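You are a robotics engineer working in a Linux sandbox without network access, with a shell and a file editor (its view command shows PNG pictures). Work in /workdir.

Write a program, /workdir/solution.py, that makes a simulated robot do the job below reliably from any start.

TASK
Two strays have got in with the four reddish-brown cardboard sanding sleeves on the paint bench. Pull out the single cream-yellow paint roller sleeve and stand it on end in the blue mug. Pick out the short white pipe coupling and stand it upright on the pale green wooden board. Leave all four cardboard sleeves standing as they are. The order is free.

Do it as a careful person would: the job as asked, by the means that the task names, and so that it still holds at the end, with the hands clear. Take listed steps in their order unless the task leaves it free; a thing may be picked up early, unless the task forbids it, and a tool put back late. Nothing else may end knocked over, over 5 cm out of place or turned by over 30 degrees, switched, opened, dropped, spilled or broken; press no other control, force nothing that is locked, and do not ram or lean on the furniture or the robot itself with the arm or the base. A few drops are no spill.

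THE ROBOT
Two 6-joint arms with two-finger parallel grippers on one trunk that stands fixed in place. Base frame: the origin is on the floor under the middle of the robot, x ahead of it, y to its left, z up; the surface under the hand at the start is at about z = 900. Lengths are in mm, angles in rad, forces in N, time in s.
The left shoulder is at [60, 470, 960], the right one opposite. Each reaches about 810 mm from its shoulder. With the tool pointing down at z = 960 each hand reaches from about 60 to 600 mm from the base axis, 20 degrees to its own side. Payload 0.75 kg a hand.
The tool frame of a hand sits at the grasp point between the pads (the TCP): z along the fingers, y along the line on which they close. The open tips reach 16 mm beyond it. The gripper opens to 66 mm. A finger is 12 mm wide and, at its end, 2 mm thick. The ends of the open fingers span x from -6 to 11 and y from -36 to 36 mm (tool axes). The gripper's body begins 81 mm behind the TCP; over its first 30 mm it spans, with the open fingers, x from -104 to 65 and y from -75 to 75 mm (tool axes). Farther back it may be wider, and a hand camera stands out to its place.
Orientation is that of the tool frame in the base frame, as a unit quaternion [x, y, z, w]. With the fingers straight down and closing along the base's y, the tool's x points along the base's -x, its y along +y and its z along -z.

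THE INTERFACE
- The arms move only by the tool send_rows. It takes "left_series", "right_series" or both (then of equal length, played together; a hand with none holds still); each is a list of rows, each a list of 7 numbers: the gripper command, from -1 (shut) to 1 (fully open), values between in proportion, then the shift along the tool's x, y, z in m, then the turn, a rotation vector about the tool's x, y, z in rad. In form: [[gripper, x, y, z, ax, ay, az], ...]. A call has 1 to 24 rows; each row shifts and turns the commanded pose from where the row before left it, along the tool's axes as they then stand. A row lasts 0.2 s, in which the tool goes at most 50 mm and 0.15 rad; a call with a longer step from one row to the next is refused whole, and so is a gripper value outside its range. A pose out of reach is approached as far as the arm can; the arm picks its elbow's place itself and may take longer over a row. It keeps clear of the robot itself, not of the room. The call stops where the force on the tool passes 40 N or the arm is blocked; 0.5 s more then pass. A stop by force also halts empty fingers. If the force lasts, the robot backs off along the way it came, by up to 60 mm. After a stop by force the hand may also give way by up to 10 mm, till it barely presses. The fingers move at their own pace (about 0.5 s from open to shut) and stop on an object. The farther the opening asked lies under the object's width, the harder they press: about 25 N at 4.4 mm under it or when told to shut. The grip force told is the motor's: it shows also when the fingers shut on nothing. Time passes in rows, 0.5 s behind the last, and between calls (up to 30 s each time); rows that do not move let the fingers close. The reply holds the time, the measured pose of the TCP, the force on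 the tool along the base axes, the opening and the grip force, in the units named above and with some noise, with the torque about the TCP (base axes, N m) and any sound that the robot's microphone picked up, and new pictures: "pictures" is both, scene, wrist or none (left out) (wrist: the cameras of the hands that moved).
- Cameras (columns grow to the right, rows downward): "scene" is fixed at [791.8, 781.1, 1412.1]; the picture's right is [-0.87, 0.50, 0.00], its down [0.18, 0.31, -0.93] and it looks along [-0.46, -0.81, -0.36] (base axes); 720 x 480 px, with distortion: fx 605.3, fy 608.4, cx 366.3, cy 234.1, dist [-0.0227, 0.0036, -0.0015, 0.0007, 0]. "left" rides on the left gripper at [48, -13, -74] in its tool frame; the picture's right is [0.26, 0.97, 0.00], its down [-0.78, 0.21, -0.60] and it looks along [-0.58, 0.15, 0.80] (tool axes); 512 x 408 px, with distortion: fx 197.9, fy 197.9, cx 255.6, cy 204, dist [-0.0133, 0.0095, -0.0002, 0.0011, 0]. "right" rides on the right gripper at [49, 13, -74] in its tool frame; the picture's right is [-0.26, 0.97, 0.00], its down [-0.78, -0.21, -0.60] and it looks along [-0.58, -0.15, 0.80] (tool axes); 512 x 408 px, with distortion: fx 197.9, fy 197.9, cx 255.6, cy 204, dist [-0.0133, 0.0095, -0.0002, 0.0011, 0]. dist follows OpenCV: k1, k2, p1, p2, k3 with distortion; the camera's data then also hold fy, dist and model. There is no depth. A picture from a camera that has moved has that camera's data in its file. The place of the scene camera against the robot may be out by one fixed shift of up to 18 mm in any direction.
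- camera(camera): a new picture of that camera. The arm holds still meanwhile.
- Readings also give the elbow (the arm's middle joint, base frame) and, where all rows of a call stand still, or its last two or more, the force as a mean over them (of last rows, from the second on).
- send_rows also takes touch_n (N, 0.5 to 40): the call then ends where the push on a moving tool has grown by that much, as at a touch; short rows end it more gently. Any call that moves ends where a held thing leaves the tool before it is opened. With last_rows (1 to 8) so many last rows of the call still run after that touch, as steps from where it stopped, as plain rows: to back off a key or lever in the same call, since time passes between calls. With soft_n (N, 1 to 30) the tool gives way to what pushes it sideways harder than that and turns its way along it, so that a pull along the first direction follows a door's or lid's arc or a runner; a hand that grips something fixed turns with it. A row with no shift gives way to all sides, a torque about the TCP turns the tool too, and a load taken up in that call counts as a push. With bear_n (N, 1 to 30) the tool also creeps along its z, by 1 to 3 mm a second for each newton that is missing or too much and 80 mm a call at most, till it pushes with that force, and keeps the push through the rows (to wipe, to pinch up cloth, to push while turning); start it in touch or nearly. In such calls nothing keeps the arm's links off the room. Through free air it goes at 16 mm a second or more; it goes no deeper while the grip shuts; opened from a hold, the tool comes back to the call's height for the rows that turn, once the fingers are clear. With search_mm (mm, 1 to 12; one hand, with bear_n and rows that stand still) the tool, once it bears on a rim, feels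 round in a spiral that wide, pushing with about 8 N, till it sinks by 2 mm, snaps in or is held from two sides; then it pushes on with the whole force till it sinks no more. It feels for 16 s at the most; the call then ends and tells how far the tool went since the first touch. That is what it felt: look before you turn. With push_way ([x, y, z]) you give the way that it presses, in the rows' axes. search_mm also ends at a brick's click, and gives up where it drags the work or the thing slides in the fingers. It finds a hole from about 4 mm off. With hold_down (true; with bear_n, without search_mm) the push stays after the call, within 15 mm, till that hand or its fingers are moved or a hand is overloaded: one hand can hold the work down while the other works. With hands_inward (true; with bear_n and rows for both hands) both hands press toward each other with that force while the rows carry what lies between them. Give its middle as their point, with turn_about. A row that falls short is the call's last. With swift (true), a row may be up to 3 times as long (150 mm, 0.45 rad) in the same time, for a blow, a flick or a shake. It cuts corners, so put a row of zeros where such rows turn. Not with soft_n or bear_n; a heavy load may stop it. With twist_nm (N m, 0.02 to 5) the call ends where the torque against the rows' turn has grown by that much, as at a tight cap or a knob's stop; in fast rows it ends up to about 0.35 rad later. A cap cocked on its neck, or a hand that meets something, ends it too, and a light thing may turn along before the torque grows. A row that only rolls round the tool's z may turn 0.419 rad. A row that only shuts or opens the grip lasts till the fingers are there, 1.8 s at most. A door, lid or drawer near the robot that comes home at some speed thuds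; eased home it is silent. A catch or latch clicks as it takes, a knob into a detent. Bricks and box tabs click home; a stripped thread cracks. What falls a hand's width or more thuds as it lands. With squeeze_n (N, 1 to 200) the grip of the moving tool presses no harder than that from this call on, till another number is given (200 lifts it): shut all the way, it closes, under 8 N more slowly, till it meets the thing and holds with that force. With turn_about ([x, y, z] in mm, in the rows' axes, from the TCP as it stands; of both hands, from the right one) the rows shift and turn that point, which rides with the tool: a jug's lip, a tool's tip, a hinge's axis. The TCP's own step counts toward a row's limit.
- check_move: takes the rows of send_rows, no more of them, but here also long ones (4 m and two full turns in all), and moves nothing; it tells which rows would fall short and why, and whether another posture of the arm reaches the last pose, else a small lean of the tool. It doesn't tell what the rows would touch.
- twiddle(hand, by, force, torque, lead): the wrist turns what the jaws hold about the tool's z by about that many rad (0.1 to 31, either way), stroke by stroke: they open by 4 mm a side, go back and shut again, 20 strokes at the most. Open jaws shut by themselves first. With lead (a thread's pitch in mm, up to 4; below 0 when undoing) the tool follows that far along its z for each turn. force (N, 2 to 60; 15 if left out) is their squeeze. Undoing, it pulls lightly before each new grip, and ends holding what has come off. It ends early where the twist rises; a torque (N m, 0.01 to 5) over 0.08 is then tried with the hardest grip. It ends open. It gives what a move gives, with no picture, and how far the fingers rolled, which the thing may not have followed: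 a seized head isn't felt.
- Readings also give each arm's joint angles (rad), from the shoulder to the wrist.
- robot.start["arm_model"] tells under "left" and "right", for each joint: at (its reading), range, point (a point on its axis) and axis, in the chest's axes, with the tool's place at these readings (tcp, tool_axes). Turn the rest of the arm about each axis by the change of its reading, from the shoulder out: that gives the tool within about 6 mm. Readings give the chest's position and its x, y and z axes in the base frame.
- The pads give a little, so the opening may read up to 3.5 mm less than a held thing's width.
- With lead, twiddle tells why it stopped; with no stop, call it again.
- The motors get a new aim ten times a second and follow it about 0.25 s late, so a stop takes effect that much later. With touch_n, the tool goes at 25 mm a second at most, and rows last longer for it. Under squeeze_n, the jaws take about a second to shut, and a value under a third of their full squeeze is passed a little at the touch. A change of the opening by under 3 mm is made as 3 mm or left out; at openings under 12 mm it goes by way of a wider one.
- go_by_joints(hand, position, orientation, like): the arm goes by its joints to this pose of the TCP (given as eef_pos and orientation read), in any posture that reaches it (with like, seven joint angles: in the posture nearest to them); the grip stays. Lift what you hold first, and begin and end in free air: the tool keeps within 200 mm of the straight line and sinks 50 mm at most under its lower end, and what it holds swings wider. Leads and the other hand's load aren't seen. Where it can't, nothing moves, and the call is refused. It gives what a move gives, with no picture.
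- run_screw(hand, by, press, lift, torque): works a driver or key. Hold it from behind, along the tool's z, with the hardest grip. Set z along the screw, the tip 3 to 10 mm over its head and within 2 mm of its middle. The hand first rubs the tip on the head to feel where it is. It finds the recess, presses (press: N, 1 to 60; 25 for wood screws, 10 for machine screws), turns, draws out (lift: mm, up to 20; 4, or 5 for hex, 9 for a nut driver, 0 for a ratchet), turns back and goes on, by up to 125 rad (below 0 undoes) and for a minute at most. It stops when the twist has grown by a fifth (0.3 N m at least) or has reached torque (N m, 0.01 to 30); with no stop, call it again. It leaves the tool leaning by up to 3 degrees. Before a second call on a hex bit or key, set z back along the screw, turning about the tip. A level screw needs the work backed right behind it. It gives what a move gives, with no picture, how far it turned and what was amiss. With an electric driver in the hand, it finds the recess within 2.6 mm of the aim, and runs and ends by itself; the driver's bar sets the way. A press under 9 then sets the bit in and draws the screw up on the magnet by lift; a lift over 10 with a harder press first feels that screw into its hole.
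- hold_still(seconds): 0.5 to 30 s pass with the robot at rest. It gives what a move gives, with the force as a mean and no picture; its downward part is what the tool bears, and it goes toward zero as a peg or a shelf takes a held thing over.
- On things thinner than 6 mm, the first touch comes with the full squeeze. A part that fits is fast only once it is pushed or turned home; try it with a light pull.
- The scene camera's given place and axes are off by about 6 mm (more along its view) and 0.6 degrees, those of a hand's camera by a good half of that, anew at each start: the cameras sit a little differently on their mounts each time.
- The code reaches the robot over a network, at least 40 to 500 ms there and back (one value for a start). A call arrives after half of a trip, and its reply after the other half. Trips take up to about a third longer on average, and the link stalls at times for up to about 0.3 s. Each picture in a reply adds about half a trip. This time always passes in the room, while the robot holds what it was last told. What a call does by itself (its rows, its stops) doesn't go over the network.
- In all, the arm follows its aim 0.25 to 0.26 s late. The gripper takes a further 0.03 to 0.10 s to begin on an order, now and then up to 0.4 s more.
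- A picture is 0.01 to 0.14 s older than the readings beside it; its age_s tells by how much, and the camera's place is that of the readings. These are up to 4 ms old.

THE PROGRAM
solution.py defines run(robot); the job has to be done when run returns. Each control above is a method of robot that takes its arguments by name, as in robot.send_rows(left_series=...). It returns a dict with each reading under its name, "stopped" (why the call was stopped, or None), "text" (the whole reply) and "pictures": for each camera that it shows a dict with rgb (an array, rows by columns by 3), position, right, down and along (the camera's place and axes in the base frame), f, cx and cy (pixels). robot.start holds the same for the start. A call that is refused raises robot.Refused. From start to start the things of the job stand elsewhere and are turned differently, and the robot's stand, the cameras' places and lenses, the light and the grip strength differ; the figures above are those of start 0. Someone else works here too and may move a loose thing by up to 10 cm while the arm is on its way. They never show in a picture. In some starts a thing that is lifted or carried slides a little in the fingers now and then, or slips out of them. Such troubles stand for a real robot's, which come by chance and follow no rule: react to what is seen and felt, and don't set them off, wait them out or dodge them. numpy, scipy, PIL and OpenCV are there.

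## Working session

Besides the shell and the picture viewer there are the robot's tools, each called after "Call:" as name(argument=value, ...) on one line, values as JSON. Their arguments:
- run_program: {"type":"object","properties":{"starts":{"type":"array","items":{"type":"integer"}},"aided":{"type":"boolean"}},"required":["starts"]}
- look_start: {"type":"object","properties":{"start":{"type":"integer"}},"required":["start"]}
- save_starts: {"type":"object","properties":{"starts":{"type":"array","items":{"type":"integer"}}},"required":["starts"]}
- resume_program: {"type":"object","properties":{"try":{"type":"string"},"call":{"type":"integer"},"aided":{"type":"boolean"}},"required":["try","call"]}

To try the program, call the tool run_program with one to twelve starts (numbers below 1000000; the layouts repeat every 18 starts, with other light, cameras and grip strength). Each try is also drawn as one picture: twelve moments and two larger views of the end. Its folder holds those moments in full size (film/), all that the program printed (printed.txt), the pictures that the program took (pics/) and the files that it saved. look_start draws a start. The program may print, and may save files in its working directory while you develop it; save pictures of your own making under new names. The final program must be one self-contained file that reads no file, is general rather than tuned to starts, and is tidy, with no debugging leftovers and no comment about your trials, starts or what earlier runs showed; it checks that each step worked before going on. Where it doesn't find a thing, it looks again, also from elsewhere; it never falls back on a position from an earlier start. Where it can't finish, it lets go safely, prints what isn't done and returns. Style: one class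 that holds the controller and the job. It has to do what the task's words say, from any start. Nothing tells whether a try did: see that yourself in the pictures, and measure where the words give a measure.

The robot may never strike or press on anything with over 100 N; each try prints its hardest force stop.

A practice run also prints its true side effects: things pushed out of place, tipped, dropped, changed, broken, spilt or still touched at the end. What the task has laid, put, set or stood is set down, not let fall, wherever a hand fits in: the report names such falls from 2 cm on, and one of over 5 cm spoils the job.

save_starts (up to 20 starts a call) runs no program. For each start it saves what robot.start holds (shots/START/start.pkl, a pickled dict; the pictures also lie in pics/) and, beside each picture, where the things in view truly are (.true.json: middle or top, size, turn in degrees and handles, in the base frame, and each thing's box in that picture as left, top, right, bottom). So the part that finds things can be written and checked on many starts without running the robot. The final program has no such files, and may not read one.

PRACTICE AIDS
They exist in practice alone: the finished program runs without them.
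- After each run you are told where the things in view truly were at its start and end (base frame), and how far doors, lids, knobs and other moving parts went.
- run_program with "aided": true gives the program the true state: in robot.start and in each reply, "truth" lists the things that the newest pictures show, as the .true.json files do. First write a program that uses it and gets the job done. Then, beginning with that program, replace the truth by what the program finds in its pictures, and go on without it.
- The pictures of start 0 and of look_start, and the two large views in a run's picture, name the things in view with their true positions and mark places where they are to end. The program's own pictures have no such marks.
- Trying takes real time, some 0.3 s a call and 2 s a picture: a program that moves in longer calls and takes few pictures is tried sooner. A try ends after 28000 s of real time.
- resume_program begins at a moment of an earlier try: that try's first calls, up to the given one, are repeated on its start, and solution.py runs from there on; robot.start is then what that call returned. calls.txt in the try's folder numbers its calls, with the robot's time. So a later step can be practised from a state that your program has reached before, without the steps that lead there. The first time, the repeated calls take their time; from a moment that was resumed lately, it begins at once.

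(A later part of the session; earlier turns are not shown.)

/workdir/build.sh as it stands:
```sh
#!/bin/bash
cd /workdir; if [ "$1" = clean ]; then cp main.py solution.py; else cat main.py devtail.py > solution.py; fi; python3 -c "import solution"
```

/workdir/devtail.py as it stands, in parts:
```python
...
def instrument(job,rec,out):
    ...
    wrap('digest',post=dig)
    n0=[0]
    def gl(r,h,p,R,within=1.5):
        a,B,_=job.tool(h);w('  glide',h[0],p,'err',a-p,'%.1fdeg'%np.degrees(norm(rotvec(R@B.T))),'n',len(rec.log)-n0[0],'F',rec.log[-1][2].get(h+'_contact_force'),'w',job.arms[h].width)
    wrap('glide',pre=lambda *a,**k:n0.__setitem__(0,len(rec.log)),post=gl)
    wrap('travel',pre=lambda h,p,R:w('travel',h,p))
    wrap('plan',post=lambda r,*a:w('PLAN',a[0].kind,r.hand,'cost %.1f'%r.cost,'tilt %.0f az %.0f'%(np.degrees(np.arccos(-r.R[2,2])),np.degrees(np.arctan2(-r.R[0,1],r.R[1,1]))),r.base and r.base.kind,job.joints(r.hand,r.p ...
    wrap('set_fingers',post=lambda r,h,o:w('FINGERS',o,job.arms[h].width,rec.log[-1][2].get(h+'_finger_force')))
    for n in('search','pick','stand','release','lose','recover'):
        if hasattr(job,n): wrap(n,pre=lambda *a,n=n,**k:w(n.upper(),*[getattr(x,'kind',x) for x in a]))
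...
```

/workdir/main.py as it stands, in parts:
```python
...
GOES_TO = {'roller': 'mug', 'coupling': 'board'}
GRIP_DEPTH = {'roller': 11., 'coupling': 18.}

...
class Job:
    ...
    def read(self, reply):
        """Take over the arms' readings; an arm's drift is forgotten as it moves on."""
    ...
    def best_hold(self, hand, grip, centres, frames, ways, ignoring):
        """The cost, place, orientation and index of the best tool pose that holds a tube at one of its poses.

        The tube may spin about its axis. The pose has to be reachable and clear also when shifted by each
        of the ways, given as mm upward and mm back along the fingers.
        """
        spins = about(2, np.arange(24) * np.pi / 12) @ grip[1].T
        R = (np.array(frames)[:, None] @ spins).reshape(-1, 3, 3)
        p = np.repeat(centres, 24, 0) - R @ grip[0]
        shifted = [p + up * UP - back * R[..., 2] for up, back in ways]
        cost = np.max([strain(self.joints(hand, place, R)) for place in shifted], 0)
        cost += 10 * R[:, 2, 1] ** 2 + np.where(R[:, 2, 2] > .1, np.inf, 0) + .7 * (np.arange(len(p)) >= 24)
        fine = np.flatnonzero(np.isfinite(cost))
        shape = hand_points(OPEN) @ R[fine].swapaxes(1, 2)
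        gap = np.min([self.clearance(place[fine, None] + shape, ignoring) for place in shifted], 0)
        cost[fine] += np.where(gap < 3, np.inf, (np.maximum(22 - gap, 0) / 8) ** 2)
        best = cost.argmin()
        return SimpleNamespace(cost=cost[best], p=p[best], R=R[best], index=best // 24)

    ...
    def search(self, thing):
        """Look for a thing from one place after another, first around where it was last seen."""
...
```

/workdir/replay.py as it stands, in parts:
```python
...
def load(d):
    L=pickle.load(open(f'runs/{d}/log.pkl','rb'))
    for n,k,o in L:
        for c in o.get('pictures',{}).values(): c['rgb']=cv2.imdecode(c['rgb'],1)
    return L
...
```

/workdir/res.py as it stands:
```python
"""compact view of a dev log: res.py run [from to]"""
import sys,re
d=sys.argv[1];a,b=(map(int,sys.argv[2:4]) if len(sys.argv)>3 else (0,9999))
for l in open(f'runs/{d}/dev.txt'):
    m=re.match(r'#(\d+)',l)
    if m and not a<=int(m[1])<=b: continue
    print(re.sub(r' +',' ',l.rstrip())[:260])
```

```bash
cd /workdir && python3 res.py 009_start6 52 78 | sed 's/| sl 4//; s/mu[ ?][^|]*| ro[ ?][^|]*| //' | cut -c1-200; python3 res.py 009_start11 18 40 | sed 's/| sl 4//; s/| bo[ ?][^|]*| co[ ?][^|]*//' | cut -c1-200
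```

```text
#54 92s glide l [420. 80.8 936.4] err [ 0. 0.7 -1. ] 0.5deg n 5 F [0.6, -1.1, -6.2] w 66.1
#55 93s LOOK bo?440,235,909 e-1,-5,0 | co 421,80,922 e-1,-3,-0 
#55 93s l:fi99/87/1 l:co96/96/1
#56 95s FINGERS 0 51.7 29.7
#57 97s glide l [420.4 80.6 962.9] err [-0.2 -0.5 -2.3] 0.8deg n 1 F [8.5, -7.2, -3.5] w 50.9
#58 98s LOOK bo?440,235,909 e-1,-5,0 | co 422,79,926 t1.4 e-1,-3,1 | grip depth -2.5 off 1.1 y 0.4 lean 23.1 roll 1.8 
#58 98s l:bo46/11/- l:co26/26/- l:co*86/86/3
#58 98s STAND left board
#58 98s travel left [437.8 234.9 998.9]
#59 101s glide l [420.4 80.1 998.9] err [-0.4 0.8 -2.5] 0.6deg n 1 F [-1.7, 1.6, -10.4] w 50.9
#61 105s glide l [437.8 234.9 998.9] err [0.1 1.7 1.5] 0.4deg n 1 F [2.5, -0.1, 5.1] w 50.9
#62 106s LOOK bo 440,234,909 e-1,-4,0 | co 441,238,968 e-1,-4,-1 | grip depth -2.1 off 1.2 y 0.0 lean 23.2 roll 1.7 
#62 106s l:bo99/23/4 l:co95/95/0 s:mu75/63/2 s:ro99/59/0 s:bo97/90/1 s:co78/48/2
#65 110s glide l [438.1 234.6 998.4] err [ 1.2 -0.8 0.4] 0.1deg n 3 F [14.4, -8.9, 2.8] w 50.9
#66 111s LOOK bo 440,234,909 e-1,-4,0 | co 441,234,965 e-0,-4,-1 | grip depth -2.2 off 1.1 y 0.2 lean 23.3 roll 1.7 
#66 111s l:bo99/25/1 l:co95/95/0
#68 114s glide l [438.2 234.5 982.5] err [ 0.1 -0.3 -0.8] 0.7deg n 2 F [0.4, 0.9, 3.9] w 50.9
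#69 115s glide l [438.1 234.5 973. ] err [ 0.2 -0.4 2.7] 0.4deg n 1 F [3.9, -2.3, 11.3] w 50.9
#69 115s RELEASE left
#70 117s FINGERS 55.9 55.9 0.1
#71 119s FINGERS 66.0 65.7 0.1
#72 120s glide l [ 436.3 235.6 1017.8] err [-1.9 -0.3 -4.1] 1.2deg n 1 F [-1.2, -0.3, -10.1] w 65.7
#73 123s glide l [ 409.8 247.6 1091.9] err [-0.2 -0.5 0.4] 0.6deg n 1 F [-0.5, 0.1, -9.6] w 65.7
#74 124s LOOK bo 440,234,909 e-1,-4,0 | co 440,233,941 e-1,-3,-1 
#74 124s l:fi97/95/1 l:bo99/60/1 l:co99/99/1 s:mu74/62/2 s:ro99/59/0 s:bo97/90/1 s:co95/94/0
#74 124s travel left [ 270. 410. 1170.]
#75 127s glide l [ 409.8 248.3 1170. ] err [-1.4 -2.3 -0.6] 0.8deg n 1 F [-13.1, 8.3, -14.5] w 65.7
#77 131s glide l [ 270. 410. 1170.] err [ 1.6 -0.3 -2. ] 1.2deg n 1 F [1.4, -0.8, 8.0] w 65.7
#78 132s LOOK bo 440,234,909 e-1,-4,0 | co 440,233,941 e-1,-3,-1 
#78 132s r:fi99/99/1 r:mu68/57/8 r:ro95/59/2 s:mu75/62/2 s:ro99/59/0 s:bo97/90/1 s:co95/92/0
#19 32s glide r [ 469.2 -276.8 1109.4] err [ 0.8 -1.4 0.3] 0.2deg n 1 F [16.9, 7.3, 9.5] w 54.7
#20 32s LOOK mu 469,-276,948 e-2,2,-1 | ro 472,-277,1042 t0.9 e-2,1,1 | grip depth -7.4 off 1.2 y 0.1 lean 23.9 roll -0.1 
#20 32s r:mu99/47/1 r:ro26/25/- r:co99/76/1 s:mu91/57/6 s:ro58/31/- s:bo63/53/- s:co96/85/1 r:ro*92/75/4 s:bo*72/60/8
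#23 36s glide r [ 467.5 -277.1 1127.9] err [ 0.2 -0.8 0.3] 0.5deg n 3 F [0.7, 0.2, 5.0] w 54.7
#24 37s LOOK mu 469,-276,948 e-2,2,-1 | ro 469,-277,1061 e-2,2,0 | grip depth -7.7 off 1.0 y -0.1 lean 24.0 roll -0.0 
#24 37s r:mu93/41/1 r:ro96/96/0 r:co99/92/1 r:sl*86/41/1 r:sl*86/41/1
#26 40s glide r [ 467.7 -276.9 1092.1] err [-0.9 0.7 0.3] 0.1deg n 2 F [15.9, 8.4, 4.7] w 54.7
#27 41s LOOK mu 469,-276,948 e-2,2,-1 | ro 469,-275,1025 e-2,1,1 | grip depth -7.6 off 1.0 y 0.0 lean 23.9 roll 0.0 
#27 41s r:mu86/50/0 r:ro96/75/0 r:co99/52/0 r:sl*97/62/3
#30 45s glide r [ 467.8 -276.9 1044.1] err [-1.1 -0.7 -0.6] 0.5deg n 3 F [8.9, 3.2, -1.6] w 54.7
#32 47s glide r [ 467.8 -276.9 1022.6] err [0.3 0.5 1.1] 0.2deg n 2 F [1.7, -0.3, 9.1] w 54.7
#32 47s RELEASE right
#33 49s FINGERS 59.7 59.8 0.1
#34 50s FINGERS 66.0 65.9 0.0
#35 52s glide r [ 465.9 -277.6 1068.3] err [-1.7 -0.8 -5.5] 0.7deg n 1 F [1.6, 0.2, -7.8] w 65.9
#36 54s glide r [ 439.7 -293. 1141.9] err [ 0.5 0. -0.2] 0.3deg n 1 F [1.4, 1.2, -8.5] w 65.9
#37 55s LOOK mu 470,-276,948 e-2,2,-1 | ro 469,-276,957 e-1,2,-0 
#37 55s r:fi99/99/1 r:mu75/64/1 r:ro97/56/0 r:co96/96/1 s:mu87/54/5 s:ro97/58/0 s:bo63/58/- s:co98/86/1 r:sl*97/70/2 s:bo*67/62/- s:bo*55/51/- s:bo*69/64/- s:sl*97/97/2 s:bo*61/51/- s:bo*58/50/- s:bo*
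#37 55s PICK coupling
#37 55s PLAN coupling left cost 0.5 tilt 24 az -45 board [-44.7 38.3 67.8 -3.4 48.6 -0.1]
#37 55s travel right [ 270. -410. 1170.]
#38 58s glide r [ 440.5 -293.4 1170. ] err [-2.2 -0.6 2.7] 0.2deg n 1 F [-14.1, -6.0, -13.0] w 65.9
#40 61s glide r [ 270. -410. 1170.] err [ 0.9 -0.5 -0.8] 0.5deg n 1 F [0.8, -1.8, 3.4] w 65.9
#40 61s travel left [ 421.8 101.7 1041.7]
```

```bash
cd /workdir && python3 replay.py 009_start11:board:0:0:scene 009_start11:board:37:37:scene 009_start11:roller:24:24:right >/dev/null; python3 res.py 009_start11 0 16 | grep -v glide | cut -c1-200
```

```text
#0 0s LOOK mu 474,-278,948 e-6,3,-1 | ro 453,-84,950 e-1,-1,0 | bo 466,273,909 e8,-13,0 | co 453,70,923 e0,-3,-1 | sl 4
#0 0s s:mu*99/79/5 s:ro*95/95/6 s:bo*62/62/- s:bo*51/51/- s:bo*67/67/- s:co*85/85/3 s:sl*99/99/4 s:bo*65/55/- s:bo*63/53/- s:bo*55/46/- s:sl*99/88/5 s:bo*70/58/- s:bo*53/44/- s:bo*59/50/- s:sl*99/94/5
#0 0s LOOK mu 468,-270,948 e-1,-4,-1 | ro 451,-81,950 e1,-4,-0 | bo?465,277,909 e9,-17,0 | co?451,75,923 e2,-8,-1 | sl 4
#0 0s r:fi97/97/4 r:mu96/72/6 r:ro95/51/11
#0 0s LOOK mu?469,-274,948 e-1,-1,-1 | ro?454,-84,950 e-2,-1,0 | bo 475,264,909 e-1,-4,0 | co?456,69,923 e-3,-2,-1 | sl 4
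#0 0s l:fi99/99/3 l:bo71/27/12
#0 0s PICK roller
#0 0s PLAN roller right cost 0.0 tilt 24 az 45 mug [45.3 35.1 60.5 -2.1 62.2 1.5]
#0 0s travel left [ 270. 410. 1170.]
#3 6s travel right [ 419.8 -118.2 1103.4]
#6 12s LOOK mu 470,-276,948 e-2,2,-1 | ro 454,-86,950 e-2,1,-0 | bo 474,263,909 e-0,-3,0 | co 455,68,922 e-2,-1,-0 | sl 4
#6 12s r:fi99/99/2 r:mu95/27/4 r:ro95/95/2 r:bo99/27/1 r:co79/46/2 s:mu99/80/6 s:ro96/96/1 s:bo70/58/2 s:co96/85/1
#9 16s LOOK mu?470,-276,948 e-2,2,-1 | ro 454,-86,950 e-2,1,-0 | bo?475,263,909 e-1,-3,0 | co?455,68,922 e-2,-1,-0 | sl 4
#9 16s r:fi97/97/1 r:ro99/99/1 r:co64/14/- r:co*64/14/-
#11 19s LOOK mu?470,-276,948 e-2,2,-1 | ro 454,-86,950 e-2,1,-0 | bo?475,263,909 e-1,-3,0 | co?455,68,922 e-2,-1,-0 | sl 4
#11 19s r:fi99/99/1 r:ro99/99/1 r:co69/12/-
#13 22s LOOK mu?470,-276,948 e-2,2,-1 | ro 454,-86,950 e-2,1,-0 | bo?475,263,909 e-1,-3,0 | co?455,67,922 e-2,-0,-0 | sl 4
#13 22s r:fi99/85/1 r:ro99/99/1
#14 23s FINGERS 0 55.4 31.6
#16 25s LOOK mu?470,-276,948 e-2,2,-1 | ro 453,-84,972 e-2,1,0 | grip depth 11.0 off 0.1 y 0.1 lean 23.8 roll 0.6 | bo?475,263,909 e-1,-3,0 | co?455,67,922 e-2,-0,-0 | sl 4
#16 25s r:ro98/97/1 r:co68/14/- r:co*68/14/-
#16 25s STAND right mug
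#16 25s travel right [ 469.2 -276.8 1109.4]
```

View /workdir/pics/a.png

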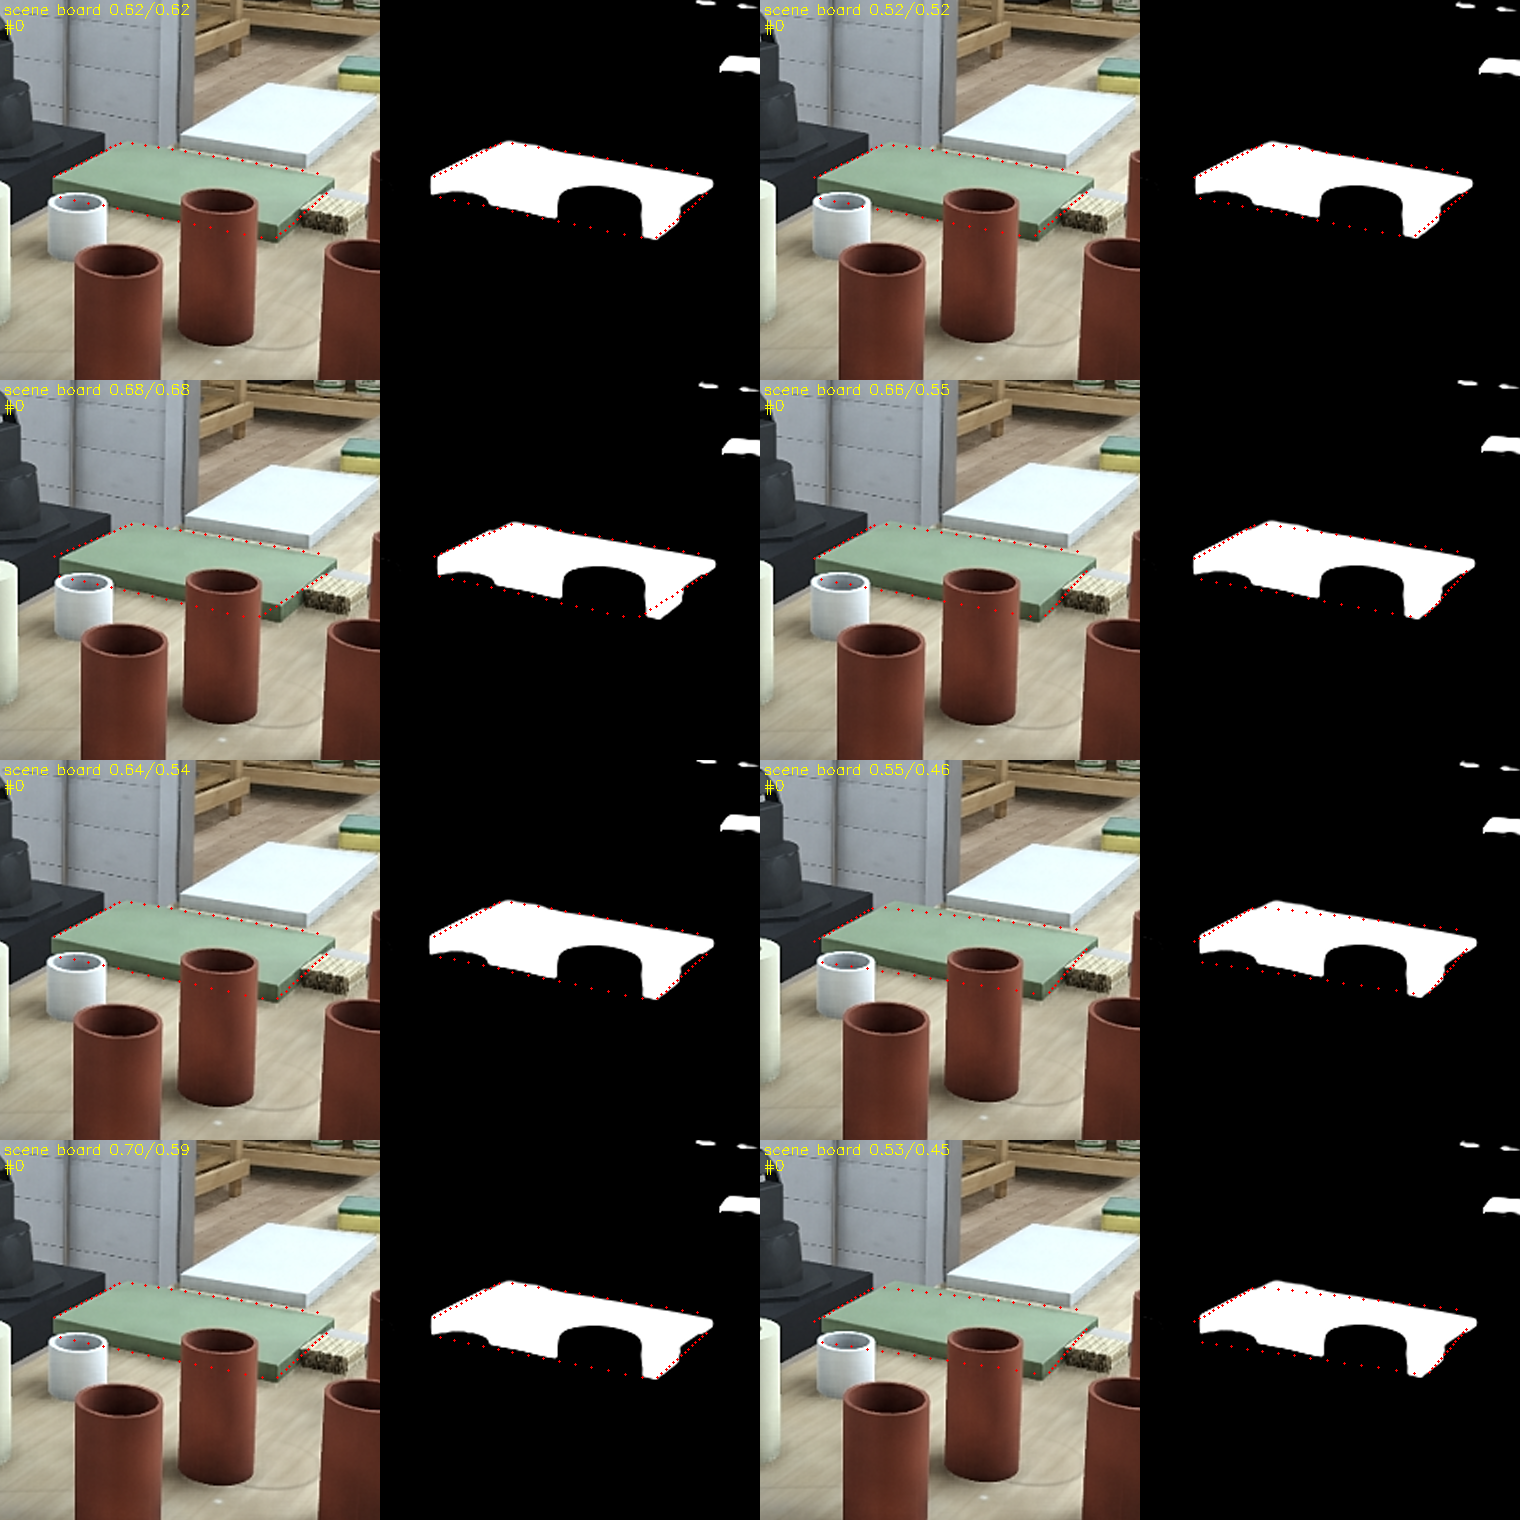

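```bash
cd /workdir && python3 - <<'E'
import json,glob,collections
C=collections.Counter()
for f in glob.glob('shots/*/pics/*scene.true.json'):
    J=json.load(open(f))
    for t in (J if isinstance(J,list) else J.get('things',J)):
        if t['name'] in('small roller sleeve','mug','drain coupling','sanding sleeve','old painted drawer front'): C[t['name'],tuple(t.get('size',()))]+=1
print(C)
E
cat t6.py; python3 - <<'E'
s=open('/workdir/main.py').read()
def rep(a,b,n=1):
    global s
    assert s.count(a)==n,(a,s.count(a))
    s=s.replace(a,b)
rep('''.7 * (np.arange(len(p)) >= 24)''','''2. * (np.arange(len(p)) >= 24)''')
open('/workdir/main.py','w').write(s)
E
./build.sh dev; timeout 550 python3 t6.py 0 1 2 3 4 5 6 7 8 9 10 11 12 13 14 15 16 17
```

```text
Counter({('sanding sleeve', (56.0, 56.0, 100.0)): 232, ('small roller sleeve', (56.0, 56.0, 100.0)): 58, ('mug', (116.0, 78.0, 95.0)): 58, ('drain coupling', (52.0, 52.0, 45.0)): 58, ('old painted drawer front', (240.0, 160.0, 18.0)): 58})
from t1 import *
for i in map(int,sys.argv[1:]):
    s=pickle.load(open(f'shots/{i}/start.pkl','rb'));job=M.Job(NS(start=s));job.first_look();o=[]
    for k in M.GOES_TO:
        t=time.time()
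        if not(job.named[k].known and job.named[M.GOES_TO[k]].known): continue
        r=job.plan(job.named[k]);o.append('%s %s cost %.1f tilt %.0f az %.0f %s %s %.1fs'%(k,r.hand,r.cost,np.degrees(np.arccos(-r.R[2,2])),np.degrees(np.arctan2(-r.R[0,1],r.R[1,1])),r.base and r.base.kind,(job.joints(r.hand,r.p,r.R)*57.3).round(),time.time()-t))
    print(i,' | '.join(o))
0 roller right cost 0.0 tilt 24 az 45 mug [38. 25. 77.  2. 54. -7.] 0.2s | coupling left cost 0.8 tilt 36 az -60 board [-56.  53.  46.   1.  47.   6.] 0.2s
1 roller right cost 0.0 tilt 30 az 30 mug [30. 39. 56.  0. 55. -0.] 0.1s | coupling left cost 2.1 tilt 48 az -45 board [-47.  61.  37.   2.  34.  -3.] 0.1s
2 roller right cost 0.0 tilt 30 az 45 mug [52. 38. 58. -4. 54.  8.] 0.2s | coupling left cost 0.7 tilt 36 az -30 board [-39.  52.  48.   7.  44. -12.] 0.2s
3 roller right cost 0.7 tilt 48 az 30 mug [35. 34. 72. -8. 26. 10.] 0.1s | coupling left cost 3.9 tilt 60 az -45 board [-35.  68.  30. -21.  24.  24.] 0.1s
4 roller right cost 0.0 tilt 24 az 45 mug [42. 28. 72.  0. 56. -7.] 0.2s | coupling left cost 0.5 tilt 24 az -45 board [-44.  33.  77.  -1.  46.   1.] 0.3s
5 roller right cost 0.0 tilt 24 az 60 mug [ 45.  34.  63.   6.  59. -21.] 0.2s | coupling left cost 0.5 tilt 24 az -45 board [-53.  36.  71.   2.  48.  -9.] 0.3s
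6 roller right cost 0.0 tilt 24 az 45 mug [42. 28. 71.  0. 58. -4.] 0.2s | coupling left cost 0.5 tilt 24 az -45 board [-46.  32.  77.  -5.  47.   3.] 0.3s
7 roller right cost 0.4 tilt 42 az 30 mug [27. 46. 50.  2. 43. -4.] 0.1s | coupling left cost 9.6 tilt 66 az -15 board [-42.  68.  33.  60.  28. -68.] 0.1s
8 roller right cost 0.2 tilt 36 az 60 mug [ 51.  34.  67.   5.  47. -13.] 0.2s | coupling left cost 0.5 tilt 24 az -45 board [-40.  48.  52.  -1.  56.   8.] 0.2s
9 roller right cost 3.7 tilt 36 az 45 mug [ 38.  39.  58.   5.  46. -11.] 0.1s | coupling left cost 0.5 tilt 24 az -45 board [-40.  46.  54.  -2.  56.  10.] 0.2s
10 coupling left cost 0.5 tilt 24 az -45 board [-40.  36.  71.  -1.  49.   8.] 0.2s
11 roller right cost 0.0 tilt 24 az 45 mug [45. 35. 61. -2. 62.  2.] 0.2s | coupling left cost 0.5 tilt 24 az -45 board [-45.  38.  68.  -3.  48.   0.] 0.2s
12 roller right cost 0.7 tilt 30 az 105 mug [ 47.  41.  52.  27.  71. -63.] 0.2s | coupling left cost 0.5 tilt 24 az -45 board [-46.  11. 107.   1.  39.  -3.] 0.3s
13 roller right cost 0.0 tilt 30 az 30 mug [34. 37. 59. -4. 54.  3.] 0.1s | coupling left cost 4.4 tilt 54 az -45 board [-39.  67.  28.  -9.  31.  12.] 0.1s
14 roller right cost 0.0 tilt 24 az 30 mug [38. 40. 52. -4. 65.  8.] 0.1s | coupling left cost 0.7 tilt 36 az -45 board [-44.  51.  50.   2.  42.   2.] 0.2s
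15 roller right cost 0.0 tilt 24 az 45 mug [38. 30. 69.  4. 57. -9.] 0.2s | coupling left cost 0.9 tilt 42 az -45 board [-50.  53.  49.   6.  36.  -9.] 0.2s
16 roller right cost 0.0 tilt 30 az 45 mug [53. 38. 58. -5. 55. 10.] 0.2s | coupling left cost 0.5 tilt 24 az -30 board [-36.  43.  61.   1.  53.  -6.] 0.2s
17 roller right cost 0.0 tilt 24 az 15 mug [24. 31. 67. -6. 59. 10.] 0.1s | coupling right cost 0.7 tilt 36 az 30 board [ 40.  40.  69. -12.  37.  16.] 0.2s
```

```bash
cd /workdir && python3 - <<'E'
s=open('/workdir/main.py').read()
def rep(a,b,n=1):
    global s
    assert s.count(a)==n,(a,s.count(a))
    s=s.replace(a,b)
rep('''{'roller': 11., 'coupling': 18.}''','''{'roller': 17., 'coupling': 21.}''')
open('/workdir/main.py','w').write(s)
E
./build.sh dev; timeout 550 python3 t6.py 1 3 7 9 13 15 17
cat > sm.py <<'E'
"""sm.py run-prefix: one line per try"""
import glob,re,sys
for d in sorted(glob.glob(f'runs/{sys.argv[1]}*'),key=lambda d:(d[:8],int(d.split('start')[1]))):
    try: T=open(d+'/dev.txt').read()
    except Exception: continue
    o=[];last=None
    for l in T.splitlines():
        w=l.split()
        if not l.startswith('#'): o.append('EXC');continue
        if w[2]=='PLAN': o.append('%s/%s/t%s'%(w[3][:2],w[4][0],w[8]));last=None
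        if w[2] in('LOSE','SEARCH','RECOVER','PUT_BACK','LOOK_PAST_LOAD'): o.append(w[2]+w[0])
        m=re.search(r'grip depth (\S+) off (\S+) y \S+ lean (\S+)',l)
        if m:
            g=[float(x) for x in m.groups()]
            if last is None or max(abs(a-b) for a,b in zip(g,last))>2: o.append('(%.0f %.0f %.0f)'%tuple(g))
            last=g
    print(d[5:],w[0],' '.join(o))
E
sed -i "s/for n in('search','pick','stand','release','lose','recover')/for n in('search','pick','stand','release','lose','recover','put_back','look_past_load')/" devtail.py; ./build.sh dev; python3 sm.py 009
```

```text
1 roller right cost 0.0 tilt 30 az 30 mug [30. 39. 57.  0. 54. -0.] 0.1s | coupling left cost 3.1 tilt 48 az -45 board [-47.  61.  38.   2.  34.  -3.] 0.1s
3 roller right cost 0.7 tilt 48 az 30 mug [35. 34. 73. -8. 25. 10.] 0.1s | coupling left cost 4.9 tilt 60 az -45 board [-35.  68.  31. -21.  23.  24.] 0.1s
009_start6 #78 ro/r/t24 (12 -1 24) co/l/t24 (-2 1 23)
009_start7 #86 ro/r/t42 ro/r/t42 (11 -1 42) (14 -1 39) co/l/t54 (17 0 54)
009_start8 #71 ro/r/t36 (11 -1 36) co/l/t24 (19 0 24)
009_start9 #83 ro/r/t36 (9 -1 36) co/l/t24 (18 -2 24)
009_start10 #90 SEARCH#0 ro/r/t36 (10 -2 36) co/l/t24 (19 -0 24)
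009_start11 #78 ro/r/t24 (11 0 24) (-7 1 24) co/l/t24 (19 -2 24)
009_start12 #71 ro/r/t30 (11 0 30) co/l/t24 (16 1 24)
009_start13 #82 ro/r/t30 (12 -0 30) co/r/t54 (18 -1 54)
009_start14 #93 ro/r/t24 (12 0 23) co/l/t36 co/l/t30 (17 -3 30) LOSE#57 RECOVER#57 co/l/t30 (17 1 30) (14 1 30)
009_start15 #80 ro/r/t24 (10 -4 21) co/l/t42 co/r/t48 (18 -1 47)
009_start16 #69 ro/r/t30 (12 -1 30) co/l/t24 (19 0 24)
009_start17 #68 ro/r/t24 (12 -1 23) co/r/t36 (18 -1 36)Traceback (most recent call last):
  File "/workdir/t6.py", line 7, in <module>
    r=job.plan(job.named[k]);o.append('%s %s cost %.1f tilt %.0f az %.0f %s %s %.1fs'%(k,r.hand,r.cost,np.degrees(np.arccos(-r.R[2,2])),np.degrees(np.arctan2(-r.R[0,1],r.R[1,1])),r.base and r.base.kind,(job.joints(r.hand,r.p,r.R)*57.3).round(),time.time()-t))
  File "/workdir/main.py", line 858, in plan
    raise RuntimeError(f'the {load.kind} is out of reach or hemmed in')
RuntimeError: the coupling is out of reach or hemmed in
```

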